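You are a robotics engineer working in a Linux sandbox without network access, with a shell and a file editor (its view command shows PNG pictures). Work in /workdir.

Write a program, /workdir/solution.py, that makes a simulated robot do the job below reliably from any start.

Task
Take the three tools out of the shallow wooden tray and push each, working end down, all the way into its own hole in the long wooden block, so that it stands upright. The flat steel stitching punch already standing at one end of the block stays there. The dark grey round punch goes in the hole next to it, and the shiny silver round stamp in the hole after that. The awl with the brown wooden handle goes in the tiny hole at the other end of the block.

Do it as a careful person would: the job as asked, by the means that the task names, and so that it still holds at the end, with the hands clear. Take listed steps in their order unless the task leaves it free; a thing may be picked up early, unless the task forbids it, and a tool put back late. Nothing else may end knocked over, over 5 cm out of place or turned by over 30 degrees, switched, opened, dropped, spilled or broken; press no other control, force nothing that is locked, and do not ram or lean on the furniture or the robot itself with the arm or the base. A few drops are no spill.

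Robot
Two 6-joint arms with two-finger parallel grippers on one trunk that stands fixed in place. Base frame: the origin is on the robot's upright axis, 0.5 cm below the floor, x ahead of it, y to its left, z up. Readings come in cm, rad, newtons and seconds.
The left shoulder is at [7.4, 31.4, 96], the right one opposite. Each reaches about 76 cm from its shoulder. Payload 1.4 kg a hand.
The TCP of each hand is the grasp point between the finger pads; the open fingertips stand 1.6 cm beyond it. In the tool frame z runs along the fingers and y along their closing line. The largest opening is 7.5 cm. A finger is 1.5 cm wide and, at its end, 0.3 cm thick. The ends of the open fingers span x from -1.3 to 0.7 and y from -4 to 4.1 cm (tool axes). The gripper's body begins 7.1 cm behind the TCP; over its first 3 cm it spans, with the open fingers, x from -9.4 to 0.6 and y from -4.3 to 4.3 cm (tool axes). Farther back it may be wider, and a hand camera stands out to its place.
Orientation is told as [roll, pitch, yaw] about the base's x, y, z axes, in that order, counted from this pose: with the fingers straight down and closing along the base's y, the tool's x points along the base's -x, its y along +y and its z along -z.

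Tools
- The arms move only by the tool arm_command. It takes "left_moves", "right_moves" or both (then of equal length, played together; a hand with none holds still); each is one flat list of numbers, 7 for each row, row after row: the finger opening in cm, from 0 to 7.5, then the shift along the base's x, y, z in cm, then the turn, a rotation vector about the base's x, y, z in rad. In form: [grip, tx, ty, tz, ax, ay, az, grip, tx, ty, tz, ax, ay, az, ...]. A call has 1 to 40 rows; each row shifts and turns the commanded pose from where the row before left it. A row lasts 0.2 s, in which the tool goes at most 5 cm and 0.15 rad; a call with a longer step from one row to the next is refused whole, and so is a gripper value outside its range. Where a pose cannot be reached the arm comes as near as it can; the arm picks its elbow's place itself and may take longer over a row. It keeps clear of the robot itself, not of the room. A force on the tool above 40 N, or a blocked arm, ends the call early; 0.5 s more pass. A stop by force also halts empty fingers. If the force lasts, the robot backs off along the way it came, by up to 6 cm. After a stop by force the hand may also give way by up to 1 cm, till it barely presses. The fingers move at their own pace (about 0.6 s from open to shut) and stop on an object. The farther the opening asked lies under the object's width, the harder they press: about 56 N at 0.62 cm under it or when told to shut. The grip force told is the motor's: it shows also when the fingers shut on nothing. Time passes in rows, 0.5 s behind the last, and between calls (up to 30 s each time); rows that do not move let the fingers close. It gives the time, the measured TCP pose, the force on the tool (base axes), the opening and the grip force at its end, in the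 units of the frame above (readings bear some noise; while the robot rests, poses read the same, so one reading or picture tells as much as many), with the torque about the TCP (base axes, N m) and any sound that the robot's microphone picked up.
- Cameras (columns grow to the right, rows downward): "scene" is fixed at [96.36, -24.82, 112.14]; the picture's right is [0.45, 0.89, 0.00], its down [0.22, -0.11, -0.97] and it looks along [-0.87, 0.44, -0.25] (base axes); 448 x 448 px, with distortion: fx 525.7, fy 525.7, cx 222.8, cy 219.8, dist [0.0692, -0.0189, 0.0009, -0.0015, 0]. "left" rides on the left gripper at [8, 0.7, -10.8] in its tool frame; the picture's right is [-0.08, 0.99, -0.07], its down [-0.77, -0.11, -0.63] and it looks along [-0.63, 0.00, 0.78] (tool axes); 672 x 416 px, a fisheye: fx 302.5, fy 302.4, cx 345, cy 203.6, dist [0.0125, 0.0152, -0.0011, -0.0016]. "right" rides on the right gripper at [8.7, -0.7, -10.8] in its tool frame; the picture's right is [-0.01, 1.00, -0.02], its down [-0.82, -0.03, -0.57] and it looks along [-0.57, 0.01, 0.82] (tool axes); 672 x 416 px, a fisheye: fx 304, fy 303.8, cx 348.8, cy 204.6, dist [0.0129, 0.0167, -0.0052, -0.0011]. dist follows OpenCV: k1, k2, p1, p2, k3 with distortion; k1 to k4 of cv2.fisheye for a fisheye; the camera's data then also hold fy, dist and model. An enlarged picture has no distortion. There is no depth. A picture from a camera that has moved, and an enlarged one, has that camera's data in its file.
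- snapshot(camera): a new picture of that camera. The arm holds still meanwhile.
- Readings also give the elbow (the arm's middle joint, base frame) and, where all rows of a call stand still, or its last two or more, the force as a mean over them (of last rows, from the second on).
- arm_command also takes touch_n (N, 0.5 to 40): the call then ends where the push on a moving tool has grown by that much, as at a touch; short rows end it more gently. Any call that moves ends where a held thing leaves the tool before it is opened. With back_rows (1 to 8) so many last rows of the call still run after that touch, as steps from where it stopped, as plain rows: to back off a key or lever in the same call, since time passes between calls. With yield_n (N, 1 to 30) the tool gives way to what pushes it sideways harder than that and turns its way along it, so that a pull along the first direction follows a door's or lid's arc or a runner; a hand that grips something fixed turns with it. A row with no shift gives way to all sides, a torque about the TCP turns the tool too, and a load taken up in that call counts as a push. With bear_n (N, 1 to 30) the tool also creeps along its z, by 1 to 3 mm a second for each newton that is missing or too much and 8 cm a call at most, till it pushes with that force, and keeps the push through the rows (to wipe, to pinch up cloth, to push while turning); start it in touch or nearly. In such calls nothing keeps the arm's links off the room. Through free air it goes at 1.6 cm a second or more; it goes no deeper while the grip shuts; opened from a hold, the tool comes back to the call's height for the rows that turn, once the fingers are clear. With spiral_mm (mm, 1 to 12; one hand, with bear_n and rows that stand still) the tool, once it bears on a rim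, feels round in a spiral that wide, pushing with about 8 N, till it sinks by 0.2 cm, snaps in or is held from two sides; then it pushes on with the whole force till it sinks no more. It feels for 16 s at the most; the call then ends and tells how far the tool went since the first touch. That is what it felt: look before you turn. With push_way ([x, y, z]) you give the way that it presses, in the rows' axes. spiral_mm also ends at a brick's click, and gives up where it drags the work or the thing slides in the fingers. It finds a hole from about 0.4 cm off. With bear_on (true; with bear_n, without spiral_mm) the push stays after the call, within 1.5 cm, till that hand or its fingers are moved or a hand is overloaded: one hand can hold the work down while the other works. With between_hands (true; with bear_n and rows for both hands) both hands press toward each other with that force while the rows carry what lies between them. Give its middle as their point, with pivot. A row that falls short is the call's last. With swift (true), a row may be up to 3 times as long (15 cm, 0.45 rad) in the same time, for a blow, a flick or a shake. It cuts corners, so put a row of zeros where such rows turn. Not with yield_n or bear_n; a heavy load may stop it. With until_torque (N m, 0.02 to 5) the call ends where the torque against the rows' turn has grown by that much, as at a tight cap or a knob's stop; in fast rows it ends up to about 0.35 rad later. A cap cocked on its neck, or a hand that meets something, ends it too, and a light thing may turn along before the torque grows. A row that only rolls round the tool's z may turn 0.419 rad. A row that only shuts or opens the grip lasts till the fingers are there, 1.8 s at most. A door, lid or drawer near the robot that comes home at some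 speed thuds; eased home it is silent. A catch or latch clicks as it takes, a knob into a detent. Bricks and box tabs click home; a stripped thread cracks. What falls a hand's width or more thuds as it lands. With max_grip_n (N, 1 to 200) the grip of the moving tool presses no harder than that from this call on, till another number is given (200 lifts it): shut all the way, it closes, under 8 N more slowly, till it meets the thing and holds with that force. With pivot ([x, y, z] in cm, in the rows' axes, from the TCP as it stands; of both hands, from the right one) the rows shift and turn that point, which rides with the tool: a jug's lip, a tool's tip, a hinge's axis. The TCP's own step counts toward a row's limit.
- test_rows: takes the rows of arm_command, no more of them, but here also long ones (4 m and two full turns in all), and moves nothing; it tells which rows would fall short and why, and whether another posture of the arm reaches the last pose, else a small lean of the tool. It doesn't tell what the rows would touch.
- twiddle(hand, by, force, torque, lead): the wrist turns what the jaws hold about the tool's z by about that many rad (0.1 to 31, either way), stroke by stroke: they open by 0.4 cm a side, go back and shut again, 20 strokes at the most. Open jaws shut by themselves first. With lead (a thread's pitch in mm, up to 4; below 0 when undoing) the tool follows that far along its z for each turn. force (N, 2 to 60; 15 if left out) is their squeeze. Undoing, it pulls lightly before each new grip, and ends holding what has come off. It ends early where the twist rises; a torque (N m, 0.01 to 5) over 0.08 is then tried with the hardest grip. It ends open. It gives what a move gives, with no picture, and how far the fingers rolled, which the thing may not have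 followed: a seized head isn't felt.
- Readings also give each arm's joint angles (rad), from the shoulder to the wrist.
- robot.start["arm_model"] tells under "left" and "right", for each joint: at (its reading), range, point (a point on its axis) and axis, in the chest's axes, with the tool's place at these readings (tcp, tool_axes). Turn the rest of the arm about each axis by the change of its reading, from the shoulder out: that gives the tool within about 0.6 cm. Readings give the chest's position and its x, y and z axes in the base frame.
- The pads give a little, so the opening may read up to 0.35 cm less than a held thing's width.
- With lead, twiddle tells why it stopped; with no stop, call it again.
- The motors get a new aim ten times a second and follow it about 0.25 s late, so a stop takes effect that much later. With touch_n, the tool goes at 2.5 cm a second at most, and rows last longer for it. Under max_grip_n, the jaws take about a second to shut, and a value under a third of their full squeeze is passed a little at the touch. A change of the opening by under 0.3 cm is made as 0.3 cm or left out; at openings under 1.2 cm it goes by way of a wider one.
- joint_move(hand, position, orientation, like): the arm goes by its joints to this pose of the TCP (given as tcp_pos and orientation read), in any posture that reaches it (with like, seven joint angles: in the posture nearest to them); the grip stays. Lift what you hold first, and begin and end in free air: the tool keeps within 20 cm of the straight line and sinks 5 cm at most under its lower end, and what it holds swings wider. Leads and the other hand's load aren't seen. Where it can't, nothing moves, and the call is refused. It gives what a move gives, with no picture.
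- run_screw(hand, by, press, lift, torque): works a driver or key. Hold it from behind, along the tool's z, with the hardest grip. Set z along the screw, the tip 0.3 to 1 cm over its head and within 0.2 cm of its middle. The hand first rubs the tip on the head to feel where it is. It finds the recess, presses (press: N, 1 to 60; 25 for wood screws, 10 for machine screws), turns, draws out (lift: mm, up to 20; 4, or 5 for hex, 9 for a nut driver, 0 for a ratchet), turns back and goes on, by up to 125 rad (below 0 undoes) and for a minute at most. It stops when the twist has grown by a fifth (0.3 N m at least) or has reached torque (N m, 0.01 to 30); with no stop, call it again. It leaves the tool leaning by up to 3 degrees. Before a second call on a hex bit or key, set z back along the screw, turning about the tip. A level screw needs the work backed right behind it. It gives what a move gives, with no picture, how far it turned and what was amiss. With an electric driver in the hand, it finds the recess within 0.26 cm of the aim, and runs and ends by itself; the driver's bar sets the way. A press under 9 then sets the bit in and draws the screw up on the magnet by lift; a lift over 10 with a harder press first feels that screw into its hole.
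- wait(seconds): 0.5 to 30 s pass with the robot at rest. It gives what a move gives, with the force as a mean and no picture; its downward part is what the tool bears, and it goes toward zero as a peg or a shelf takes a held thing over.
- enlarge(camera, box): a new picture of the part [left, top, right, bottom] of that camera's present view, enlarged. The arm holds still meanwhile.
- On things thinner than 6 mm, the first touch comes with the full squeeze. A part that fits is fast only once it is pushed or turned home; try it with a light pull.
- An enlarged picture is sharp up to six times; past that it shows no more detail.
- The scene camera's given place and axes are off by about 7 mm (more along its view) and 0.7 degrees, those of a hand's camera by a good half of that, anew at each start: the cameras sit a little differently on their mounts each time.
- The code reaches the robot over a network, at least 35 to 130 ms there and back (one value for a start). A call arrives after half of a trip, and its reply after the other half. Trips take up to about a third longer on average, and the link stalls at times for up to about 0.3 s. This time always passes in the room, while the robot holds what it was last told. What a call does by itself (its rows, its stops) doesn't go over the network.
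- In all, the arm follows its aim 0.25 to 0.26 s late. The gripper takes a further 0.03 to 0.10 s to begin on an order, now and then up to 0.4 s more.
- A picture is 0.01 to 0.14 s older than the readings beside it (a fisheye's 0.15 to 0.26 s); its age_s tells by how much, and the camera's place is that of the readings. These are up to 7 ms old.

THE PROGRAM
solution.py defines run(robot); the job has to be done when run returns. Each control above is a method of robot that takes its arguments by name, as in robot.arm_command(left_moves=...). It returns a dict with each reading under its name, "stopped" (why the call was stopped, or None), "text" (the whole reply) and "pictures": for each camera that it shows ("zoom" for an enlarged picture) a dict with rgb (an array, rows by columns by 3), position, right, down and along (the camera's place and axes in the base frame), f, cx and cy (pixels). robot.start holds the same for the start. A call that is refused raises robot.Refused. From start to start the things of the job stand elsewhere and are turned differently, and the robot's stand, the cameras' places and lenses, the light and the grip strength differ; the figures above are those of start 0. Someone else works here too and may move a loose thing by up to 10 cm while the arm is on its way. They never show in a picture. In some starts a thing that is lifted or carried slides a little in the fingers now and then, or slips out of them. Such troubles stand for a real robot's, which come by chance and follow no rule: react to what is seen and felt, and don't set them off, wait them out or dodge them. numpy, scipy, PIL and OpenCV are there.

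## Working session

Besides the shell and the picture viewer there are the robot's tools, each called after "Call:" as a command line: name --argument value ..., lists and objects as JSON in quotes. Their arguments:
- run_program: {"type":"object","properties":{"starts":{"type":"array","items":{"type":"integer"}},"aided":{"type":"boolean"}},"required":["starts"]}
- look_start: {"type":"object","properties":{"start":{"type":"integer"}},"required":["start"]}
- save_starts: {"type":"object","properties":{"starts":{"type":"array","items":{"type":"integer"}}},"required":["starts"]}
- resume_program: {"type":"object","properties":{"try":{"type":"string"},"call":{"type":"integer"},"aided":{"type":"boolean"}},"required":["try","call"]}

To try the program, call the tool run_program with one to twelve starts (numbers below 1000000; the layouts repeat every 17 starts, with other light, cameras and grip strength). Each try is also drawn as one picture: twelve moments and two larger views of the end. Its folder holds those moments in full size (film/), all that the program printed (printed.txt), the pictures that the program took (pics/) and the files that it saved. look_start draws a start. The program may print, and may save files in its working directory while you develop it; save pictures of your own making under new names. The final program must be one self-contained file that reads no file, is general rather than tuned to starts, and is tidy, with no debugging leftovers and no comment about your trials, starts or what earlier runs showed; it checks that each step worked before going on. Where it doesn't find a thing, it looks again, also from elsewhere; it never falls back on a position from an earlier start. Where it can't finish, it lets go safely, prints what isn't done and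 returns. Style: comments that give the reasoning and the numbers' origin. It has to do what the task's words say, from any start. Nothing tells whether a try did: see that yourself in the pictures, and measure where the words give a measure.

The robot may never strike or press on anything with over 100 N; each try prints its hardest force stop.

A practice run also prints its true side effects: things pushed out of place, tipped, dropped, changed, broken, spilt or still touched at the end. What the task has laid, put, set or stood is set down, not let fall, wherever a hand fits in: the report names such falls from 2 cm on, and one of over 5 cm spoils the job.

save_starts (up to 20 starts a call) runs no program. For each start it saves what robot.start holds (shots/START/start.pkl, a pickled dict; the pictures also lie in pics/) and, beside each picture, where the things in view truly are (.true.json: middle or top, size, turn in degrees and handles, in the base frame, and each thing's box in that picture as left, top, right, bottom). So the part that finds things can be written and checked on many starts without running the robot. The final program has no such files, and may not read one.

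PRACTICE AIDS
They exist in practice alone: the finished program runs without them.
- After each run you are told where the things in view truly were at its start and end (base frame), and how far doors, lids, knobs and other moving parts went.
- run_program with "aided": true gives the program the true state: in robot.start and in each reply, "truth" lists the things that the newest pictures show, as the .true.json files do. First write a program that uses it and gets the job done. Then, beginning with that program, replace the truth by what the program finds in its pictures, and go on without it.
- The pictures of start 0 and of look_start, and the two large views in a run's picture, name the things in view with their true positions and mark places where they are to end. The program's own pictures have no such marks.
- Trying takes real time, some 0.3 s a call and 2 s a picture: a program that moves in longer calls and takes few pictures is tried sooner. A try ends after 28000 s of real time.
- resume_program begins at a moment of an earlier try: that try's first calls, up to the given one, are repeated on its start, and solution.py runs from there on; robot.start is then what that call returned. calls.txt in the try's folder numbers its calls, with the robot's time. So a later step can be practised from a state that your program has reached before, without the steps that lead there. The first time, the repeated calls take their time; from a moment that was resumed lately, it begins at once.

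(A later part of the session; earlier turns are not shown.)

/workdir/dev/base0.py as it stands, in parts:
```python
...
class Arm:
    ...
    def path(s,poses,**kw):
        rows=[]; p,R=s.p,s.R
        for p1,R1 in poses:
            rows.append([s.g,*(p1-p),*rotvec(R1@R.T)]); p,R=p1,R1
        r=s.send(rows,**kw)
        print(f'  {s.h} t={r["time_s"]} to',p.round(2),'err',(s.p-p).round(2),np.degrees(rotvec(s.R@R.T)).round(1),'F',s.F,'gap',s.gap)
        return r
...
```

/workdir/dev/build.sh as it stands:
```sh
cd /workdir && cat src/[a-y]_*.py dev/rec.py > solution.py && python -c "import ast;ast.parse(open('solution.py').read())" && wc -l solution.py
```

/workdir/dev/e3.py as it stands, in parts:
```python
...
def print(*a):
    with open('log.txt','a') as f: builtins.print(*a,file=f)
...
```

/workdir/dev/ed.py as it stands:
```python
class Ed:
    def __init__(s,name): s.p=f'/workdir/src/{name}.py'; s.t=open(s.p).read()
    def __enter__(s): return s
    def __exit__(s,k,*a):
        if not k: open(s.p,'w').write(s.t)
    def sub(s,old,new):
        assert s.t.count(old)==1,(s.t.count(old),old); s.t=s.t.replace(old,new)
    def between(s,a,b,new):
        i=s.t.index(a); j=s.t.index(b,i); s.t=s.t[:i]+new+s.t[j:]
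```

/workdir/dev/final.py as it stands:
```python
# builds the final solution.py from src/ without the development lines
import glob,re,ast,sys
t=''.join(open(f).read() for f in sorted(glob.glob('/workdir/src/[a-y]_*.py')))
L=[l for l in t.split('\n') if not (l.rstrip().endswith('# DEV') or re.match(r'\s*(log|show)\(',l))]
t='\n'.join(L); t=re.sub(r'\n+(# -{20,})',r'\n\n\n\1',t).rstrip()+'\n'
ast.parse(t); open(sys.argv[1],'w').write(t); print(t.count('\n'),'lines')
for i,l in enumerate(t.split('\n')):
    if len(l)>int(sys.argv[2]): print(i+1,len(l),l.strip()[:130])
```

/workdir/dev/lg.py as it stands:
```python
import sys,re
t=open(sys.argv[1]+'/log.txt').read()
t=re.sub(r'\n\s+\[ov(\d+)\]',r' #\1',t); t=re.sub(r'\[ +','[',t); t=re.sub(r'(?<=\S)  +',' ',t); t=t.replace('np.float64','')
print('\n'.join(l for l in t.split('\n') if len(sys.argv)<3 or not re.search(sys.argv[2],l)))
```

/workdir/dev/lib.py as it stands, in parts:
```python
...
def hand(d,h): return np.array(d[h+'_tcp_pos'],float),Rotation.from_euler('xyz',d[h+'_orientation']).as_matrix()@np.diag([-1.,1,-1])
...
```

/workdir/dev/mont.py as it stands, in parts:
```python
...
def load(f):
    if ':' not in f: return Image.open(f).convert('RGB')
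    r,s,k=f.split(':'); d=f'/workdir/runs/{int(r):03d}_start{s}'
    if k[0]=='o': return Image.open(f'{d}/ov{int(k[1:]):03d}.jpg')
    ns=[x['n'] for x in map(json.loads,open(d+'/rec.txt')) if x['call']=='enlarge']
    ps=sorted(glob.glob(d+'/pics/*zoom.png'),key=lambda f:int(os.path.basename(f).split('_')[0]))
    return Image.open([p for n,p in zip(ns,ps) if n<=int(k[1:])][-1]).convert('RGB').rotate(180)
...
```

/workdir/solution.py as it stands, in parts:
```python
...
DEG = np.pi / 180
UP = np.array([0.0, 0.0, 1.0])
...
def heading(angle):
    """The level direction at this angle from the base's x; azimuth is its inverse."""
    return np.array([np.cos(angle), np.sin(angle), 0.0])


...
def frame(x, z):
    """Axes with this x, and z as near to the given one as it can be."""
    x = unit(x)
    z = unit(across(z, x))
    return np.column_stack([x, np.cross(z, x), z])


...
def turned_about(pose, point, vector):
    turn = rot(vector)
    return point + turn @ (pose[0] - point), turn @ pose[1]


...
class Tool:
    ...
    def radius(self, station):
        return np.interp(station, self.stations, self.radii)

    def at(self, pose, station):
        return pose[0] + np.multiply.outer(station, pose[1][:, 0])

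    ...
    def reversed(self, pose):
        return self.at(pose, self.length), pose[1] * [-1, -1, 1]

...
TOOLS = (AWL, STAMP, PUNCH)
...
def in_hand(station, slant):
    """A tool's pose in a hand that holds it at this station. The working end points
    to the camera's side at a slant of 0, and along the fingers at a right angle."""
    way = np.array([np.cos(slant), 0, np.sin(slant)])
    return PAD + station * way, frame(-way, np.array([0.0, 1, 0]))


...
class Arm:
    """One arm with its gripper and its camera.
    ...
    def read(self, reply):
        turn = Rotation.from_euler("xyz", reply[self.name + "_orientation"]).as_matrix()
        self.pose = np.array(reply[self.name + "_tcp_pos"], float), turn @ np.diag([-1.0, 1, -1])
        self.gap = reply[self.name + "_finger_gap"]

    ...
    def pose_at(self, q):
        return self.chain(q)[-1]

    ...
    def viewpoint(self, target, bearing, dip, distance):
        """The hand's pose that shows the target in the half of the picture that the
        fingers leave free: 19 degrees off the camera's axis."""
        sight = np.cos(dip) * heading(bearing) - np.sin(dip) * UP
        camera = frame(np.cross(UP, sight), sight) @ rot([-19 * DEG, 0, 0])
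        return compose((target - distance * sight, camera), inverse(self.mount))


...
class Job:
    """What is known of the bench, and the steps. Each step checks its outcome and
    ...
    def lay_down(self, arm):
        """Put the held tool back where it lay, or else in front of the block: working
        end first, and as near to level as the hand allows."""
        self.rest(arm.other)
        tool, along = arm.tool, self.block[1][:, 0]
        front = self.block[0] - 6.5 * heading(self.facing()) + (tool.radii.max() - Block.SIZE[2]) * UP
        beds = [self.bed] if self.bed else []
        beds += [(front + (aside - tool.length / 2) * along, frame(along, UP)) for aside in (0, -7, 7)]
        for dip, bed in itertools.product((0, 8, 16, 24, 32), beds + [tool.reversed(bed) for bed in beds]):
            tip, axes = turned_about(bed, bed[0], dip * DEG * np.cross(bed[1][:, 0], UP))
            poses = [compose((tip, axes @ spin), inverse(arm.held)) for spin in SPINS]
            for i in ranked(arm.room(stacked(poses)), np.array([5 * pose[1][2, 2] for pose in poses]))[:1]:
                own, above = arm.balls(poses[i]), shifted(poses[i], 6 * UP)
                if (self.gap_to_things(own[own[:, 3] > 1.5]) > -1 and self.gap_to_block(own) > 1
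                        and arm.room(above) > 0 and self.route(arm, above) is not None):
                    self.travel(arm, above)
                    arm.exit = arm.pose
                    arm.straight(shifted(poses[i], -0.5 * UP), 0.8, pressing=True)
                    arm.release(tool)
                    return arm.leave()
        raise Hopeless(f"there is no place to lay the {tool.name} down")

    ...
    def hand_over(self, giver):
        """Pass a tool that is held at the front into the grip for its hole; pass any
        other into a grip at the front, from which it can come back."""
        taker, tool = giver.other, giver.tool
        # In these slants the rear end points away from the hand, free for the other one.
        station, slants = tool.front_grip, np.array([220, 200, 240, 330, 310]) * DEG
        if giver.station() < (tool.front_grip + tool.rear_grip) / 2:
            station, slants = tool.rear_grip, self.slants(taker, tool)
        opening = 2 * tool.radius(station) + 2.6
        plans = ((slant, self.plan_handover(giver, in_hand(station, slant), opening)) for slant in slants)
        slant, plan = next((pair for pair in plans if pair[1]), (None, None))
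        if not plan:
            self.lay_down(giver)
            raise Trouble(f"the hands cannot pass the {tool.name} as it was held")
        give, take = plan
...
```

```bash
cd /workdir && X='travel|pad|posts|no place|=====|lying|examine'; python dev/lg.py runs/028_start509 "$X" | cut -c1-190 | sed -n 4,62p
```

```text
  grasp right 9.7 (-1, -25) 0 0.42
measure [(0.78), (0.44)] [(1.7), (0.78)] [45.46 -0.06 80.77] [-0.99 0.52 2. ] [0.63 -0.77 -0.02] [-3.74 0. -1.71] [(0.8199999928474426, 15.0), (0.7699999809265137, 14.0)] #001 #002
  grasp right 9.7 (-1, -5) 5 0.34
measure [(0.53)] [(1.08)] [46.28 -2.54 80.64] [-2.42 -0.96 0.27] [0.6 -0.79 0.12] [0.24 -8.41 1.23] [(0.6700000166893005, 15.0), (0.5799999833106995, 15.0)] #003 #004
  grasp right 9.7 (-1, -5) 5 0.37
glance 0.3 [0.17 -0.95 0.01] [-0.05 -1.44 0.63] #005
TROUBLE 28 76.4 the awl is no longer where it was seen
  grasp right 9.7 (-1, -25) 0 0.42
measure [(0.96), (0.46)] [(1.88), (0.63)] [44.54 -1.17 82.68] [0.01 0.32 0.16] [0.61 -0.79 0.02] [-1.41 0.03 -0.28] [(0.800000011920929, 15.0), (0.7799999713897705, 15.0)] #006 #007
  grasp right 9.7 (-1, 0) 5 0.38
measure [(0.51)] [(0.87)] [45.48 -1.62 81.6 ] [-0.92 0.37 1.12] [0.61 -0.79 0.02] [-0. 0.05 0.06] [(0.6899999976158142, 15.0), (0.6600000262260437, 15.0)] #008 #009
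  grasp right 9.7 (-1, 0) 5 0.36
glance 0.54 [-0.26 -0.87 -0.18] [-0.02 -0.42 0.68] #010
down [0.06 0.14 -0.71] [5.0, 3.7, 4.9]
  take right 2.67 [3.5, -0.4, 2.3] [3.8, 2.8, 4.6]
  handover [44.5 0.36 99.24] [0.25 -0.93 -0.26] 0.35 2.77 16 [0.29 0.45 1.42 1. 0.27 1.67] [-0.74 0.27 2.16 -0.47 0.33 -1.66]
measure [(0.73), (0.55)] [(1.21), (0.98)] [44.29 -4.77 98.68] [1.03 -0.26 -1.27] [0.32 -0.94 -0.12] [5.57 -1.17 -6.63] [] #011 #012
glance 0.89 [0.11 0.15 0.09] [0.23 -0.2 -0.27] #013
  take left 1.32 [-2.7, 1.8, 1.8] [5.8, 1.7, 0.9]
  handover [45.94 -5.25 97.75] [-0. -1. -0.] 0.31 2.41 8 [-0.73 0.49 2.08 -0.8 0.01 -1.74] [-0.03 0.43 1.74 0.75 0.97 1.52]
measure [(0.65), (0.54)] [(1.34), (0.79)] [47.43 -10.59 98.74] [0.21 1.66 -0.73] [-0.11 -0.96 -0.27] [-8.32 13.71 5.84] [] #014 #015
measure [(0.55)] [(1.12)] [47.68 -10.61 98.23] [-0.47 0.11 0.3 ] [-0.05 -0.93 -0.37] [0.38 6.49 -2.18] [] #016 #017
glance 0.56 [1.22 1.74 1.13] [-1.05 2.3 0.74] #018
TROUBLE 76 249.2 two looks at the awl do not agree
  handover [45.94 -5.25 97.75] [-0. -1. -0.] 0.31 2.41 8 [-0.73 0.49 2.08 -0.8 0.01 -1.74] [-0.03 0.43 1.74 0.75 0.97 1.52]
measure [(0.59), (0.55)] [(1.22), (0.68)] [47.21 -10.16 96.56] [-1.09 1.03 0.85] [0.01 -1. 0.06] [1.42 -3.45 -0.98] [] #019 #020
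glance 0.54 [0.45 0.48 -0.17] [-9.25 -1.13 6.27] #021
  take right 2.64 [-1.4, 1.8, 0.2] [2.7, -1.7, -0.6]
block? [47.18 -24.52 79.75] 0.98 [47.57 -23.45 83.09] [-0.01 -0.06 1. ]
  insertion right 0.3 0.0 9.69
  observer (50, 25, 40)
    block right 0.99 [0.34 -0.74 1.4 ]
    block left 0.99 [-0.95 -1.57 1.67]
sight [-0.88 2.27 3.19] [0.22 -0.27 0.94] [0.82, 0.83] moved [-1.75 1.64 0.65] TRUE c-h [-0.6 0.4 3.05] tilt 21 #022 #023
  steer 1
    block right 0.59 [-0.7 -0.59 0.41] #024
TROUBLE 99 335.6 the block is no longer where it was seen
block? [47.13 -25.74 80.8 ] 0.98 [47.56 -23.35 83.45] [-0.01 -0.06 1. ]
  insertion right 0.3 0.0 9.46
  observer (50, 30, 48)
    block right 0.99 [0.01 -0.81 1.59]
    block left 0.99 [-0.48 -1.54 1.6 ]
sight [-0.94 0.59 2.23] [0.22 -0.07 0.97] [0.84, 0.82] moved [-0.01 -0.01 0.03] TRUE c-h [-0.2 0.4 2.25] tilt 13 #025 #026
  steer 1
    block right 0.5 [10.66 7.31 -0.08] #027
TROUBLE 109 365.6 the block is no longer where it was seen
block? [46.8 -25.74 81.26] 0.98 [47.61 -23.28 83.45] [-0.01 -0.06 1. ]
  insertion right 0.3 0.0 9.44
  observer (50, 20, 36)
    block right 0.99 [0.03 -0.84 1.57]
    block left 0.99 [-0.8 -1.42 1.21]
sight [-0.75 0.53 2.02] [0.22 -0.08 0.97] [0.84, 0.8] moved [-0.05 -0.01 0.01] TRUE c-h [0. 0.6 2.05] tilt 14 #028 #029
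  steer 1
    block right 0.27 [8.28 -5.29 1.25] #030
TROUBLE 119 395.5 the block is no longer where it was seen
block? [46.85 -25.75 81.2 ] 0.98 [47.59 -23.21 83.5 ] [-0.01 -0.06 1. ]
  insertion right 0.3 0.0 9.44
  observer (50, 25, 40)
    block right 0.99 [0.04 -0.92 1.52]
```

```bash
cd /workdir && a=runs/028_start501; b=runs/028_start508; c=runs/028_start509; python dev/mont.py 5 360 $a/ov056.jpg $a/ov057.jpg $a/ov062.jpg $a/ov064.jpg $a/ov068.jpg $b/ov006.jpg $b/ov008.jpg $b/ov014.jpg $b/ov015.jpg $b/ov027.jpg $c/ov003.jpg $c/ov021.jpg $c/ov022.jpg $c/ov024.jpg $c/ov027.jpg
```

```text
(no output)
```

View /workdir/dev/m.png

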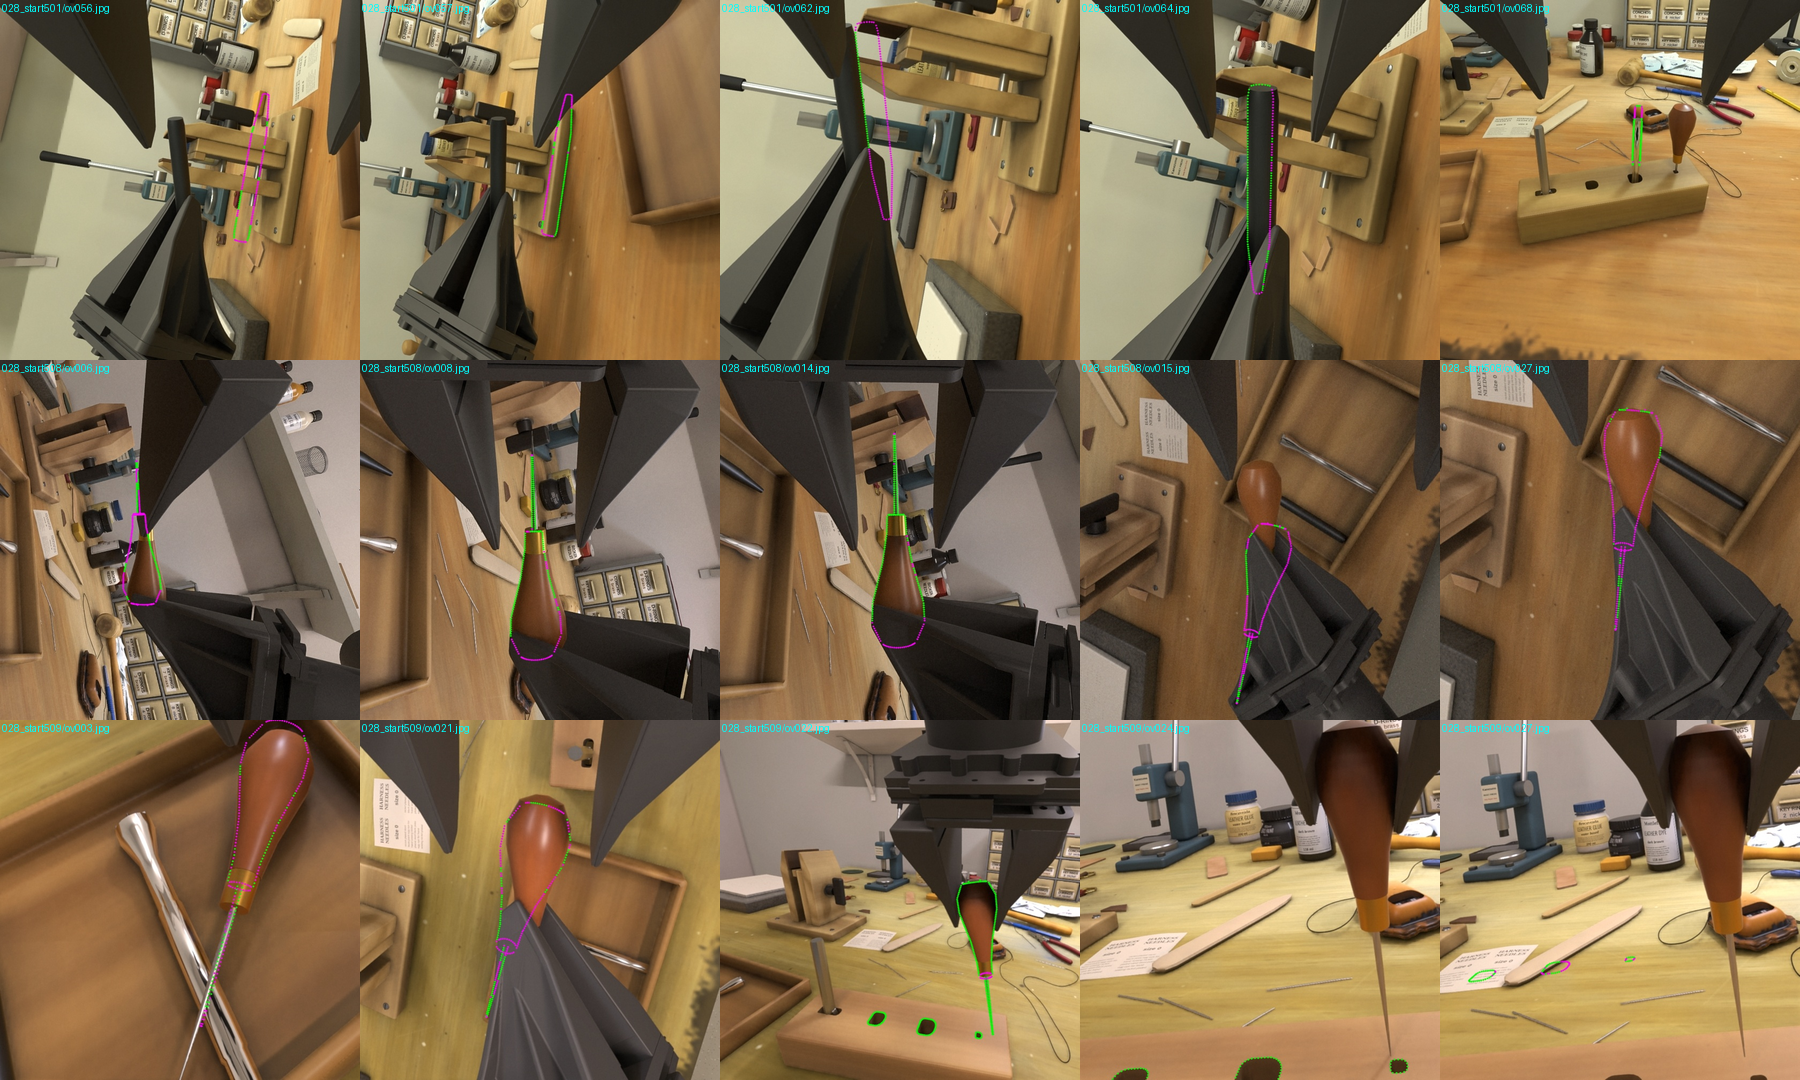

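```bash
cd /workdir && X='travel|pad|posts|no place|=====|examine'; python dev/lg.py runs/028_start509 "$X" | cut -c1-170 | sed -n 66,92p; python - <<'E'
import json
last={}
for l in open('/workdir/runs/028_start509/rec.txt'):
    d=json.loads(l)
    if 129<=d['n']<=140 and d['call']=='arm_command': print(d['n'],list(d['kw']),d['right_tcp_pos'],d['right_orientation'],d['right_finger_gap'],d['right_wrist_force'])
    for t in d.get('truth') or []:
        if t['name']=='tool block' or (t['name']=='scratch awl' and 129<d['n']<200):
            if last.get(t['name'])!=t['centre']: print('    ',d['n'],t['name'],t['centre'])
            last[t['name']]=t['centre']
E
sed -n 28,60p dev/t33.py
```

```text
  insertion right 0.3 0.0 9.44
  observer (50, 25, 40)
    block right 0.99 [0.04 -0.92 1.52]
    block left 0.99 [-0.68 -1.43 1.31]
sight [-0.78 0.36 2.42] [0.22 -0.07 0.97] [0.83, 0.82] moved [-0.04 0.02 0.02] TRUE c-h [0.1 0.6 2.45] tilt 14 #031 #032
  steer 1
    block right 0.28 [-0.4 -0.44 0.02] #033
TROUBLE 129 426.1 the block is no longer where it was seen
  lay down 8 [40.27 -24.74 82.68]
    lying awl ((1.07), array([43.7, -22.8, 81.3]))
    lying awl ((1.06), array([42.3, -22.2, 81. ]))
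measure [(0.99), (0.49)] [(1.93), (0.89)] [42.83 -22.88 80.69] [-0.98 0.28 2.2 ] [-0.21 0.96 0.18] [-8.21 -0.19 -2.75] [(0.8100000023841858, 17.0), (0.8399999737739563, 1
  make room right 6 [-1. -0.04 -0. ] [43.92 -22.11 83.64]
block? [46.82 -25.74 81.24] 0.99 [50.06 -24.44 84.88] [-0.02 -0.06 1. ]
TROUBLE 151 508.3 the awl lay where no hand could take it
    lying awl ((1.01), array([43.5, -21.6, 80.5]))
  grasp right 9.7 (-1, 10) 0 0.62
    lying awl ((1.06), array([42.5, -22.3, 80.7]))
measure [(1.01), (0.48)] [(1.95), (1.16)] [42.68 -23.04 80.82] [-0.65 0.03 1.22] [-0.21 0.96 0.17] [-6.3 -0.23 -2.39] [(0.8100000023841858, 17.0), (0.8399999737739563, 18
  grasp right 9.7 (-1, 10) 0 0.65
measure [(0.77)] [(1.2)] [41.04 -22.67 79.53] [-0.92 1.53 1.13] [-0.2 0.96 0.21] [-0.15 -2.06 0.42] [(0.7799999713897705, 18.0), (0.7699999809265137, 18.0)] #038 #039
  grasp right 9.7 (-1, 10) 0 0.69
glance 0.83 [-0.09 0.27 0.15] [0.05 -1. -0.11] #040
down [-0.03 -0.09 -0.61] [1.5, 2.8, 5.9]
  take right 2.48 [3.5, 0.0, 2.0] [2.4, 3.3, 4.9]
glance 0.68 [0.35 -0.82 -0.1 ] [0.58 3.28 -1.34] #041
down [-0.1 0.1 -0.61] [-4.3, 0.6, 7.1]
     2 tool block [46.6, -25.6, 81.5]
130 ['right_moves'] [46.18, -32.81, 98.58] [0.363, -0.871, -0.262] 2.64 [-0.9, 0.1, -2.1]
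131 ['left_moves'] [46.18, -32.81, 98.58] [0.363, -0.871, -0.262] 2.64 [0.3, -0.1, -3.0]
132 ['right_moves'] [32.25, -15.42, 94.73] [-0.257, 0.513, 1.236] 2.64 [-3.8, -4.0, -0.9]
133 ['right_moves'] [39.47, -15.91, 91.2] [-0.261, 0.527, 1.228] 2.64 [-4.0, -1.5, 0.0]
134 ['right_moves'] [39.51, -15.54, 84.32] [-0.262, 0.532, 1.234] 2.64 [-0.8, 0.1, 2.0]
135 ['right_moves'] [39.54, -15.58, 84.32] [-0.26, 0.534, 1.238] 4.55 [0.0, -0.6, 1.7]
136 ['right_moves'] [39.62, -15.87, 90.87] [-0.26, 0.537, 1.229] 4.55 [0.1, 1.0, -2.2]
137 ['right_moves'] [37.06, -32.14, 103.23] [-0.019, -0.201, -0.129] 7.49 [2.6, 0.5, 0.5]
     138 scratch awl [41.3, -23.6, 80.4]
139 ['right_moves'] [39.65, -24.82, 93.48] [-0.011, -0.21, 0.122] 7.49 [3.0, 0.0, 2.3]
     151 tool block [48.5, -25.6, 81.5]
     172 scratch awl [42.1, -23.7, 80.4]
     177 scratch awl [42.4, -23.8, 80.4]
     182 scratch awl [42.4, -24.0, 80.4]
     188 scratch awl [43.3, -24.1, 80.4]
        try:
            placers=[arm for arm in (job.right,job.left) if job.slants(arm,tool)]
            if not placers: raise Trouble('')
            routes=[(arm.other,tool.front_grip) for arm in placers]+[(arm,tool.rear_grip) for arm in placers]
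            st='grasp'; arm,station,grasp=job.plan_grasp(tool,pose,routes)
            st='look'; a2,post=job.plan_look((arm,arm.other),tool,pose); job.travel(a2,post)
            job.travel(arm,backed(grasp,[0,0,-7])); arm.tool,arm.held=tool,centred(compose(inverse(grasp),pose)); arm.opening=0; arm.gap=2*tool.radius(station)
            way=arm.name[0]+lay(arm)
            for k in range(4):
                if arm.station()>tool.rear_grip-2 and job.plan_insertion(arm,tool,arm.held): break
                st='handover'+way; taker=arm.other
                station,slants=tool.front_grip,np.array([220,200,240,330,310])*DEG
                if arm.station()<(tool.front_grip+tool.rear_grip)/2: station,slants=tool.rear_grip,job.slants(taker,tool)
                op=2*tool.radius(station)+2.6
                slant,plan=next((p for p in ((s,job.plan_handover(arm,in_hand(station,s),op)) for s in slants) if p[1]),(None,None))
                if not plan: raise Trouble('')
                job.travel(arm,plan[0]); taker.opening=7.5; job.travel(taker,backed(plan[1],1.2*STAND_OFF))
                taker.pose=plan[1]; taker.tool,taker.held,taker.opening,taker.gap=tool,in_hand(station,slant),0,2*tool.radius(station)
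                arm.tool=None; arm.opening=3; arm.pose=backed(arm.pose,[0,0,-5]); arm=taker; way+=' '+arm.name[0]+lay(arm)
            st='insert'+way; job.rest(arm.other)
            p=job.lookout(arm,blk-4*UP,68)
            if p: job.travel(arm,p)
            plan=job.plan_insertion(arm,tool,arm.held)
            job.travel(arm,compose(job.upright(tool,3.5,plan[1]),inverse(centred(arm.held))))
            st='observer'+way; job.post_observer(arm.other,job.upright(tool,3,0)[0],plan[1])
            job.standing.add(tool); out.append(way)
        except Trouble as e: out.append(f'FAIL {st} {e} ang{np.degrees(ang)%360:.0f}')
    return tray.round(0)[:2],blk.round(0)[:2],round(by/DEG),out
if __name__=='__main__':
    n=0
    with Pool(2) as P:
        for t,b,y,o in P.imap(one,range(int(sys.argv[1]))):
            if o!=['lr']*3: print(t,b,y,o); n+=1
```

```bash
cd /workdir && python - <<'E'
exec(open('dev/ed.py').read())
with Ed('e_job') as e:
    e.between('''        # In these slants the rear end points away''','''        if giver.station() <''','''        # In these slants the fingers hide neither end, and the rear one is free for the other hand.
        station, slants = tool.front_grip, np.array([180, 335]) * DEG
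''')
    e.sub('''        """Put the held tool back where it lay, or else in front of the block: working
        end first, and as near to level as the hand allows."""''','''        """Put the held tool back where it lay, or else in front of the block: as near to
        level as the hand allows, and with its lower end touching."""''')
    e.sub("for aside in (0, -7, 7)]\n","for aside in (7, 0, -7)]\n        beds += [tool.reversed(bed) for bed in beds]\n")
    e.sub('''        for dip, bed in itertools.product((0, 8, 16, 24, 32), beds + [tool.reversed(bed) for bed in beds]):
            tip, axes = turned_about(bed, bed[0], dip * DEG * np.cross(bed[1][:, 0], UP))
''','''        for dip, bed in itertools.product(sorted(range(-48, 49, 8), key=abs), beds):
            lower = tool.at(bed, tool.length * (dip < 0))
            tip, axes = turned_about(bed, lower, dip * DEG * np.cross(bed[1][:, 0], UP))
''')
E
cat > dev/t36.py <<'E'
# dry run: can any tool be laid down from any slant, by either arm?
exec(open('/workdir/dev/lib.py').read())
from collections import Counter
from multiprocessing import Pool
class R: pass
start=pickle.load(open('/workdir/shots/0/start.pkl','rb'))
def follow(self,path,pressing=False): self.pose=self.pose_at(path[-1])
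Arm.follow=follow; Arm.grip=lambda s,o:None
L=[]
def log(*a):
    if a[0]=='  lay down': L.append(a[1])
def one(seed):
    rng=np.random.default_rng(seed); r=R(); r.start=start
    tray=np.array([rng.uniform(39,54),rng.uniform(-5,33),80]); blk=tray+[rng.uniform(-2,8),rng.uniform(-30,-23),4]; by=rng.uniform(65,118)*DEG
    job=Job(r); job.block=(blk,frame(heading(by),UP)); job.bench=80
    k=rng.integers(3); tool=TOOLS[k]; job.standing=set(TOOLS[:k])
    for a in job.arms: a.pose=a.viewpoint(np.array([45,1.2*a.base[1],job.bench]),0,52*DEG,39)
    ax=heading(rng.uniform(0,6.3)); job.bed=tray+1.2*UP-5*ax,frame(ax,UP)
    kind=rng.integers(5); arm,station,s=[(job.left,tool.front_grip,rng.uniform(160,215)),(job.left,tool.front_grip,rng.uniform(320,360)),(job.right,tool.rear_grip,rng.uniform(20,65)),(job.right,tool.rear_grip,rng.uniform(150,205)),(job.left,tool.rear_grip,rng.uniform(20,65))][kind]
    arm.tool,arm.held,arm.opening,arm.gap=tool,in_hand(station,s*DEG),0,2*tool.radius(station)
    try: job.lay_down(arm); return int(kind),L[-1]
    except Trouble as e: return int(kind),str(e)[:20]
if __name__=='__main__':
    with Pool(2) as P: C=Counter(P.map(one,range(400)))
    for kind in range(5): print(kind,{k[1]:v for k,v in C.items() if k[0]==kind})
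E
time python dev/t36.py; python dev/t35.py 40 "[180,335]"; sh dev/build.sh && cat > dev/force2.py <<'E'

# experiment only: prefer the route with two hand-overs
_pg=Job.plan_grasp
def _p(self,tool,pose,routes,stay=False):
    return _pg(self,tool,pose,sorted(routes,key=lambda r:(r[0].name!='right',-r[1])),stay)
Job.plan_grasp=_p
E
cat dev/force2.py >> solution.py
```

```text
0 {-8: 21, 0: 48, -24: 5, -16: 9, -32: 2}
1 {0: 78, -8: 1, 8: 1}
2 {16: 25, 0: 10, 8: 30, 24: 13}
3 {0: 45, -16: 7, -8: 17, 8: 4, -24: 1, 16: 1}
4 {0: 11, 8: 18, 24: 27, 16: 26}
('awl', 'rl180r') 40
('round punch', '-') 7
('round punch', 'rl180r') 33
('round stamp', '-') 2
('round stamp', 'rl180r') 38
1716 solution.py
real	0m22.961s
user	0m42.004s
sys	0m0.105s
```

Call:
run_program --starts '[501,502,508,509]' --aided true

```text
start 501: the program ran to its end; ended at 777 s after 280 calls; force stops 0; side effects: none; picture: runs/029_start501/film.png
truly, at the start (base frame, cm): round hole punch middle [50.5, 1.6, 81.3], turned -77.0 degrees; round hole punch hole top [50.4, -26.5, 81.0], turned -77.0 degrees; star stamp middle [51.9, -3.9, 81.3], turned -77.0 degrees; star stamp hole top [51.6, -31.1, 81.0], turned -77.0 degrees; scratch awl middle [53.0, -6.3, 82.0], turned 147.0 degrees; awl hole top [52.7, -35.8, 81.0], turned -77.0 degrees; stitching punch middle [49.3, -21.8, 86.5], turned 103.0 degrees; tool block middle [51.0, -28.8, 82.2], turned -77.0 degrees; finished work tray middle [52.5, -3.0, 81.4], turned -77.0 degrees; waxed thread middle [62.9, -42.1, 80.3]
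truly, at the end (base frame, cm): round hole punch middle [50.6, -26.4, 86.0], turned 127.0 degrees; round hole punch hole top [50.5, -26.5, 81.0], turned -77.0 degrees; star stamp middle [51.7, -31.1, 86.3], turned 85.0 degrees; star stamp hole top [51.6, -31.1, 81.0], turned -77.0 degrees; scratch awl middle [53.0, -35.9, 86.8], turned 41.0 degrees; awl hole top [52.7, -35.8, 81.0], turned -77.0 degrees; stitching punch middle [49.4, -21.8, 86.5], turned 103.0 degrees; tool block middle [51.0, -28.8, 82.2], turned -77.0 degrees; spare harness needle middle [62.5, -29.6, 80.3], turned -149.0 degrees; spare harness needle middle [62.4, -28.8, 80.3], turned -134.0 degrees; waxed thread middle [62.9, -42.1, 80.3]; spare harness needle middle [60.5, -21.7, 80.3], turned -118.0 degrees; broken needle point middle [63.9, -24.9, 80.3], turned -49.0 degrees; car key fob unlock button middle [69.7, -34.8, 81.8], slid to -0.0 (shut 0.0, open 0.1); car key fob lock button middle [70.3, -36.0, 81.8], slid to -0.0 (shut 0.0, open 0.1); finished work tray middle [51.0, -3.4, 81.4], turned -75.0 degrees
truly, parts that move: thread burner button slides from 0 (shut) to 2 (open) mm: -0 at the start, -0 to -0 on the way, -0 at the end; car key fob unlock button slides from 0 (shut) to 1 (open) mm: -0 at the start, -0 to -0 on the way, -0 at the end; car key fob lock button slides from 0 (shut) to 1 (open) mm: -0 at the start, -0 to -0 on the way, -0 at the end; clamp screw turns from 0 (shut) to 720 (open) degrees: 0 at the start, 0 to 0 on the way, 0 at the end; clamp jaw slides from 0 (shut) to 8 (open) mm: 0 at the start, 0 to 0 on the way, 0 at the end
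the round stamp has slipped out of the fingers
the round stamp is not where it was expected
the round stamp is not where it was expected

start 502: the program ran to its end; ended at 648 s after 239 calls; force stops 0; side effects: none; picture: runs/029_start502/film.png
truly, at the start (base frame, cm): round hole punch middle [45.2, 4.9, 80.4], turned -105.0 degrees; round hole punch hole top [46.4, -24.2, 80.1], turned -73.0 degrees; star stamp middle [43.7, -0.9, 80.4], turned -104.0 degrees; star stamp hole top [47.8, -28.7, 80.1], turned -73.0 degrees; scratch awl middle [43.8, -4.6, 81.1], turned 21.0 degrees; awl hole top [49.2, -33.3, 80.1], turned -73.0 degrees; stitching punch middle [44.9, -19.6, 85.6], turned 107.0 degrees; tool block middle [47.1, -26.5, 81.3], turned -73.0 degrees; finished work tray middle [44.8, -1.4, 80.5], turned -105.0 degrees; thread burner middle [55.4, -49.4, 80.1], turned -20.0 degrees; waxed thread middle [64.4, -38.1, 79.7]; leather key fob holder middle [68.0, -28.6, 80.5], turned -147.0 degrees; punching pad middle [70.2, 36.8, 82.8], turned -92.0 degrees; opened needle packet middle [63.3, -6.2, 79.4], its own corners [[59.5, -3.1, 79.3], [60.6, -10.2, 79.3], [67.1, -9.3, 79.3], [66.1, -2.2, 79.3]], 100% lying open; bone folder middle [67.3, -13.9, 79.6], turned -24.0 degrees; granite slab middle [70.2, 36.8, 80.9], turned -89.0 degrees
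truly, at the end (base frame, cm): round hole punch middle [46.5, -24.2, 85.1], turned -89.0 degrees; round hole punch hole top [46.4, -24.2, 80.1], turned -73.0 degrees; star stamp middle [48.0, -28.8, 85.3], turned 112.0 degrees; star stamp hole top [47.8, -28.7, 80.1], turned -73.0 degrees; scratch awl middle [49.7, -33.4, 85.8], turned 66.0 degrees; awl hole top [49.2, -33.3, 80.1], turned -73.0 degrees; stitching punch middle [45.0, -19.6, 85.6], turned 107.0 degrees; tool block middle [47.1, -26.5, 81.3], turned -73.0 degrees; thread burner middle [55.4, -49.4, 80.1], turned -20.0 degrees; thread burner button middle [56.7, -49.8, 81.0], slid to -0.0 (shut 0.0, open 0.2); spare harness needle middle [55.6, -22.4, 79.3], turned -117.0 degrees; spare harness needle middle [57.9, -23.8, 79.3], turned -83.0 degrees; harness needle middle [63.1, -41.3, 79.4], turned 46.0 degrees; waxed thread middle [64.4, -38.1, 79.7]; car key fob unlock button middle [66.3, -28.8, 80.9], slid to -0.0 (shut 0.0, open 0.1); car key fob lock button middle [67.0, -30.0, 80.9], slid to -0.0 (shut 0.0, open 0.1)
truly, parts that move: thread burner button slides from 0 (shut) to 2 (open) mm: -0 at the start, -0 to -0 on the way, -0 at the end; car key fob unlock button slides from 0 (shut) to 1 (open) mm: -0 at the start, -0 to -0 on the way, -0 at the end; car key fob lock button slides from 0 (shut) to 1 (open) mm: -0 at the start, -0 to -0 on the way, -0 at the end; clamp screw turns from 0 (shut) to 720 (open) degrees: 0 at the start, 0 to 0 on the way, 0 at the end; clamp jaw slides from 0 (shut) to 8 (open) mm: 0 at the start, 0 to 0 on the way, 0 at the end; red key loop ring turns from -140 (shut) to 140 (open) degrees: -0 at the start, -0 to -0 on the way, -0 at the end

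start 508: the program ran to its end; ended at 739 s after 254 calls; force stops 0; side effects: none; picture: runs/029_start508/film.png
truly, at the start (base frame, cm): round hole punch middle [47.1, 4.7, 80.8], turned -101.0 degrees; round hole punch hole top [51.3, -26.7, 80.5], turned -67.0 degrees; star stamp middle [46.1, -1.2, 80.8], turned -101.0 degrees; star stamp hole top [53.2, -31.1, 80.5], turned -67.0 degrees; scratch awl middle [46.4, -4.8, 81.5], turned 25.0 degrees; awl hole top [55.0, -35.5, 80.5], turned -67.0 degrees; stitching punch middle [49.5, -22.3, 86.0], turned 127.0 degrees; tool block middle [52.2, -28.9, 81.7], turned -67.0 degrees; finished work tray middle [47.1, -1.5, 80.9], turned -101.0 degrees; clamp jaw middle [65.8, 17.6, 88.3], slid to 0.0 (shut 0.0, open 0.8); punching pad middle [69.7, 45.5, 83.2], turned -88.0 degrees; granite slab middle [69.7, 45.5, 81.2], turned -85.0 degrees; waxed thread middle [67.3, -30.7, 80.0]
truly, at the end (base frame, cm): round hole punch middle [51.5, -26.8, 85.5], turned 124.0 degrees; round hole punch hole top [51.3, -26.7, 80.5], turned -67.0 degrees; star stamp middle [53.3, -31.1, 85.7], turned 116.0 degrees; star stamp hole top [53.2, -31.1, 80.5], turned -67.0 degrees; scratch awl middle [55.4, -35.5, 86.2], turned 153.0 degrees; awl hole top [55.0, -35.5, 80.5], turned -67.0 degrees; stitching punch middle [49.5, -22.3, 86.0], turned 127.0 degrees; tool block middle [52.3, -28.9, 81.7], turned -67.0 degrees; clamp jaw middle [65.8, 17.6, 88.3], slid to 0.0 (shut 0.0, open 0.8); waxed thread middle [67.3, -30.7, 80.0]; punching pad middle [69.7, 45.5, 83.2], turned -88.0 degrees; harness needle middle [69.5, -30.1, 79.7], turned 54.0 degrees; finished work tray middle [45.5, -1.1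, 80.9], turned -96.0 degrees; granite slab middle [69.7, 45.5, 81.2], turned -85.0 degrees
truly, parts that move: clamp jaw slides from 0 (shut) to 8 (open) mm: 0 at the start, 0 to 0 on the way, 0 at the end; car key fob unlock button slides from 0 (shut) to 1 (open) mm: -0 at the start, -0 to -0 on the way, -0 at the end; clamp screw turns from 0 (shut) to 720 (open) degrees: 0 at the start, 0 to 0 on the way, 0 at the end; car key fob lock button slides from 0 (shut) to 1 (open) mm: -0 at the start, -0 to -0 on the way, -0 at the end; pliers handle turns from 11 (shut) to 0 (open) degrees: 11 at the start, 11 to 11 on the way, 11 at the end; thread burner button slides from 0 (shut) to 2 (open) mm: -0 at the start, -0 to -0 on the way, -0 at the end
the awl is no longer where it was seen
the awl is no longer where it was seen
the round stamp is no longer where it was seen

start 509: the program ran to its end; ended at 735 s after 262 calls; force stops 0; side effects: none; picture: runs/029_start509/film.png
truly, at the start (base frame, cm): round hole punch middle [44.9, 4.0, 80.6], turned -96.0 degrees; round hole punch hole top [46.5, -23.2, 80.3], turned -88.0 degrees; star stamp middle [44.5, -1.6, 80.6], turned -96.0 degrees; star stamp hole top [46.7, -28.0, 80.3], turned -88.0 degrees; scratch awl middle [44.7, -4.3, 81.3], turned 128.0 degrees; awl hole top [46.8, -32.8, 80.3], turned -88.0 degrees; stitching punch middle [46.3, -18.4, 85.8], turned 92.0 degrees; tool block middle [46.6, -25.6, 81.5], turned -88.0 degrees; spare harness needle middle [58.5, -26.8, 79.6], turned -82.0 degrees; finished work tray middle [45.3, -1.0, 80.7], turned -96.0 degrees; waxed thread middle [58.4, -40.5, 79.6]; thread burner middle [53.4, -52.0, 80.4], turned -55.0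 degrees; thread burner button middle [54.2, -53.1, 81.3], slid to -0.0 (shut 0.0, open 0.2); leather key fob holder middle [67.3, -32.8, 80.7], turned -151.0 degrees; opened needle packet middle [64.3, -10.1, 79.6], its own corners [[60.8, -6.7, 79.6], [61.3, -13.9, 79.6], [67.9, -13.4, 79.6], [67.4, -6.3, 79.6]], 100% lying open; bone folder middle [67.7, -18.1, 79.9], turned -28.0 degrees
truly, at the end (base frame, cm): round hole punch middle [46.6, -23.1, 85.4], turned 91.0 degrees; round hole punch hole top [46.5, -23.2, 80.3], turned -88.0 degrees; star stamp middle [46.8, -28.1, 85.6], turned -138.0 degrees; star stamp hole top [46.7, -28.0, 80.3], turned -88.0 degrees; scratch awl middle [47.1, -32.7, 86.1], turned 43.0 degrees; awl hole top [46.9, -32.8, 80.3], turned -88.0 degrees; stitching punch middle [46.3, -18.4, 85.8], turned 92.0 degrees; tool block middle [46.6, -25.6, 81.5], turned -88.0 degrees; thread burner middle [53.4, -52.0, 80.4], turned -55.0 degrees; spare harness needle middle [54.3, -23.2, 79.6], turned -43.0 degrees; waxed thread middle [58.4, -40.5, 79.6]; spare harness needle middle [58.5, -26.8, 79.6], turned -82.0 degrees; spare harness needle middle [56.8, -19.1, 79.6], turned -116.0 degrees; car key fob unlock button middle [65.5, -32.9, 81.1], slid to -0.0 (shut 0.0, open 0.1); car key fob lock button middle [66.2, -34.1, 81.1], slid to -0.0 (shut 0.0, open 0.1); leather key fob holder middle [67.3, -32.8, 80.7], turned -151.0 degrees
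truly, parts that move: thread burner button slides from 0 (shut) to 2 (open) mm: -0 at the start, -0 to -0 on the way, -0 at the end; car key fob unlock button slides from 0 (shut) to 1 (open) mm: -0 at the start, -0 to -0 on the way, -0 at the end; car key fob lock button slides from 0 (shut) to 1 (open) mm: -0 at the start, -0 to -0 on the way, -0 at the end; clamp screw turns from 0 (shut) to 720 (open) degrees: 0 at the start, 0 to 0 on the way, 0 at the end; clamp jaw slides from 0 (shut) to 8 (open) mm: 0 at the start, 0 to 0 on the way, 0 at the end
the awl is no longer where it was seen
```

```bash
cd /workdir && grep -l "insertion left" runs/*/log.txt; sh dev/build.sh && cat >> solution.py <<'E'

# experiment only: the left hand inserts
_pi=Job.plan_insertion
def _q(self,arm,tool,held):
    return _pi(self,arm,tool,held) if arm.name=='left' else None
Job.plan_insertion=_q
E
```

```text
runs/024_start414/log.txt
1716 solution.py
```

Call:
run_program --starts '[506,510]' --aided true

```text
start 506: the program ran to its end; ended at 1038 s after 367 calls; force stops 0; side effects: none; picture: runs/030_start506/film.png
truly, at the start (base frame, cm): round hole punch middle [41.2, 37.7, 82.1], turned -72.0 degrees; round hole punch hole top [48.0, 7.2, 81.8], turned -89.0 degrees; star stamp middle [43.1, 31.8, 82.1], turned -72.0 degrees; star stamp hole top [48.1, 2.4, 81.8], turned -89.0 degrees; scratch awl middle [45.1, 28.6, 82.8], turned -174.0 degrees; awl hole top [48.1, -2.4, 81.8], turned -89.0 degrees; stitching punch middle [47.9, 12.0, 87.3], turned -75.0 degrees; finished work tray middle [44.2, 32.0, 82.3], turned -72.0 degrees; tool block middle [48.0, 4.8, 83.0], turned -89.0 degrees; clamp jaw middle [64.1, 19.8, 89.6],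 slid to 0.0 (shut 0.0, open 0.8); clamp screw middle [64.7, 12.0, 89.5], turned to 0.0 degrees (shut 0.0, open 720.0); leather offcut middle [66.9, 29.9, 81.1], turned 87.0 degrees; opened needle packet middle [64.3, 4.3, 81.1], its own corners [[60.3, 7.1, 81.0], [61.9, 0.0, 81.0], [68.3, 1.5, 81.0], [66.8, 8.5, 81.0]], 100% lying open
truly, at the end (base frame, cm): round hole punch middle [48.1, 7.1, 86.8], turned -146.0 degrees; round hole punch hole top [48.0, 7.2, 81.8], turned -89.0 degrees; star stamp middle [48.2, 2.4, 87.0], turned 40.0 degrees; star stamp hole top [48.1, 2.4, 81.8], turned -89.0 degrees; scratch awl middle [48.5, -2.5, 87.5], turned -56.0 degrees; awl hole top [48.2, -2.4, 81.8], turned -89.0 degrees; stitching punch middle [47.9, 12.0, 87.3], turned -75.0 degrees; finished work tray middle [44.1, 31.5, 82.3], turned -71.0 degrees; clamp jaw middle [64.1, 19.8, 89.6], slid to 0.0 (shut 0.0, open 0.8); thread burner middle [65.7, -42.2, 81.8], turned -73.0 degrees; tool block middle [48.0, 4.8, 83.0], turned -89.0 degrees; spare harness needle middle [60.1, -15.4, 81.1], turned -59.0 degrees; waxed thread middle [65.9, -25.0, 81.0]; leather offcut middle [66.9, 29.9, 81.1], turned 87.0 degrees; punching pad middle [67.9, 47.7, 84.2], turned -87.0 degrees; spare harness needle middle [60.9, -13.7, 81.1], turned -46.0 degrees
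truly, parts that move: clamp jaw slides from 0 (shut) to 8 (open) mm: 0 at the start, 0 to 0 on the way, 0 at the end; clamp screw turns from 0 (shut) to 720 (open) degrees: 0 at the start, 0 to 0 on the way, 0 at the end; thread burner button slides from 0 (shut) to 2 (open) mm: -0 at the start, -0 to -0 on the way, -0 at the end; car key fob unlock button slides from 0 (shut) to 1 (open) mm: -0 at the start, -0 to -0 on the way, -0 at the end; car key fob lock button slides from 0 (shut) to 1 (open) mm: -0 at the start, -0 to -0 on the way, -0 at the end
the round stamp has slipped out of the fingers
the round stamp is not where it was expected
the round stamp is not where it was expected
the right hand got no firm hold of the round stamp
the left hand got no firm hold of the round stamp
the round punch has slipped out of the fingers
the round punch has slipped out of the fingers
two looks at the round punch do not agree

start 510: the program ran to its end; ended at 664 s after 244 calls; force stops 0; side effects: none; picture: runs/030_start510/film.png
truly, at the start (base frame, cm): round hole punch middle [40.2, 27.8, 81.5], turned -96.0 degrees; round hole punch hole top [46.7, 1.3, 81.3], turned -91.0 degrees; star stamp middle [39.7, 22.1, 81.5], turned -96.0 degrees; star stamp hole top [46.6, -3.5, 81.3], turned -91.0 degrees; scratch awl middle [39.9, 19.5, 82.2], turned 128.0 degrees; awl hole top [46.5, -8.3, 81.3], turned -91.0 degrees; stitching punch middle [46.8, 6.1, 86.8], turned -99.0 degrees; finished work tray middle [40.5, 22.8, 81.7], turned -96.0 degrees; tool block middle [46.6, -1.1, 82.5], turned -91.0 degrees; leather offcut middle [57.4, 22.8, 80.6], turned 19.0 degrees; clamp jaw middle [61.8, 16.1, 89.1], slid to 0.0 (shut 0.0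, open 0.8); clamp screw middle [62.7, 8.4, 89.0], turned to 0.0 degrees (shut 0.0, open 720.0); opened needle packet middle [62.6, 0.6, 80.6], its own corners [[58.5, 3.2, 80.5], [60.3, -3.7, 80.5], [66.7, -2.1, 80.5], [64.9, 4.9, 80.5]], 100% lying open; punching pad middle [64.7, 44.1, 83.6], turned -86.0 degrees; leather offcut middle [67.9, 27.9, 80.6], turned -14.0 degrees; granite slab middle [64.7, 44.1, 81.9], turned -83.0 degrees
truly, at the end (base frame, cm): round hole punch middle [46.8, 1.2, 86.3], turned 144.0 degrees; round hole punch hole top [46.7, 1.3, 81.3], turned -91.0 degrees; star stamp middle [46.7, -3.7, 86.5], turned 139.0 degrees; star stamp hole top [46.6, -3.5, 81.3], turned -91.0 degrees; scratch awl middle [46.8, -7.9, 87.0], turned -90.0 degrees; awl hole top [46.5, -8.3, 81.3], turned -91.0 degrees; stitching punch middle [46.8, 6.1, 86.8], turned -99.0 degrees; finished work tray middle [40.1, 22.9, 81.7], turned -97.0 degrees; leather offcut middle [57.4, 22.8, 80.6], turned 19.0 degrees; clamp jaw middle [61.8, 16.1, 89.1], slid to 0.0 (shut 0.0, open 0.8); punching pad middle [64.7, 44.1, 83.6], turned -86.0 degrees; granite slab middle [64.7, 44.1, 81.9], turned -83.0 degrees; thread burner middle [65.4, -45.8, 81.3], turned -72.0 degrees; spare harness needle middle [60.2, -17.6, 80.5], turned -63.0 degrees; waxed thread middle [67.7, -34.6, 80.6]; tool block middle [46.6, -1.1, 82.5], turned -91.0 degrees
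truly, parts that move: clamp jaw slides from 0 (shut) to 8 (open) mm: 0 at the start, 0 to 0 on the way, 0 at the end; clamp screw turns from 0 (shut) to 720 (open) degrees: 0 at the start, 0 to 0 on the way, 0 at the end; thread burner button slides from 0 (shut) to 2 (open) mm: -0 at the start, -0 to -0 on the way, -0 at the end; red key loop rivet slides from 0 (shut) to 2 (open) mm: 0 at the start, 0 to 0 on the way, 0 at the end; car key fob unlock button slides from 0 (shut) to 1 (open) mm: -0 at the start, -0 to -0 on the way, -0 at the end; car key fob lock button slides from 0 (shut) to 1 (open) mm: -0 at the start, -0 to -0 on the way, -0 at the end
the block is no longer where it was seen
```

```bash
cd /workdir && cp -r src old/src9 && python dev/final.py solution.py 110 && cp solution.py old/final_031.py && grep -n -i "# DEV\| log(\|show(\|truth\|open(\|start [0-9]\|trial\|imwrite\|experiment" solution.py; diff old/final_026.py solution.py
```

```text
1639 lines
1273,1274c1273,1274
<         """Put the held tool back where it lay, or else in front of the block: working
<         end first, and as near to level as the hand allows."""
---
>         """Put the held tool back where it lay, or else in front of the block: as near to
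>         level as the hand allows, and with its lower end touching."""
1279,1281c1279,1283
<         beds += [(front + (aside - tool.length / 2) * along, frame(along, UP)) for aside in (0, -7, 7)]
<         for dip, bed in itertools.product((0, 8, 16, 24, 32), beds + [tool.reversed(bed) for bed in beds]):
<             tip, axes = turned_about(bed, bed[0], dip * DEG * np.cross(bed[1][:, 0], UP))
---
>         beds += [(front + (aside - tool.length / 2) * along, frame(along, UP)) for aside in (7, 0, -7)]
>         beds += [tool.reversed(bed) for bed in beds]
>         for dip, bed in itertools.product(sorted(range(-48, 49, 8), key=abs), beds):
>             lower = tool.at(bed, tool.length * (dip < 0))
>             tip, axes = turned_about(bed, lower, dip * DEG * np.cross(bed[1][:, 0], UP))
1358,1359c1360,1361
<         # In these slants the rear end points away from the hand, free for the other one.
<         station, slants = tool.front_grip, np.array([220, 200, 240, 330, 310]) * DEG
---
>         # In these slants the fingers hide neither end, and the rear one is free for the other hand.
>         station, slants = tool.front_grip, np.array([180, 335]) * DEG
```

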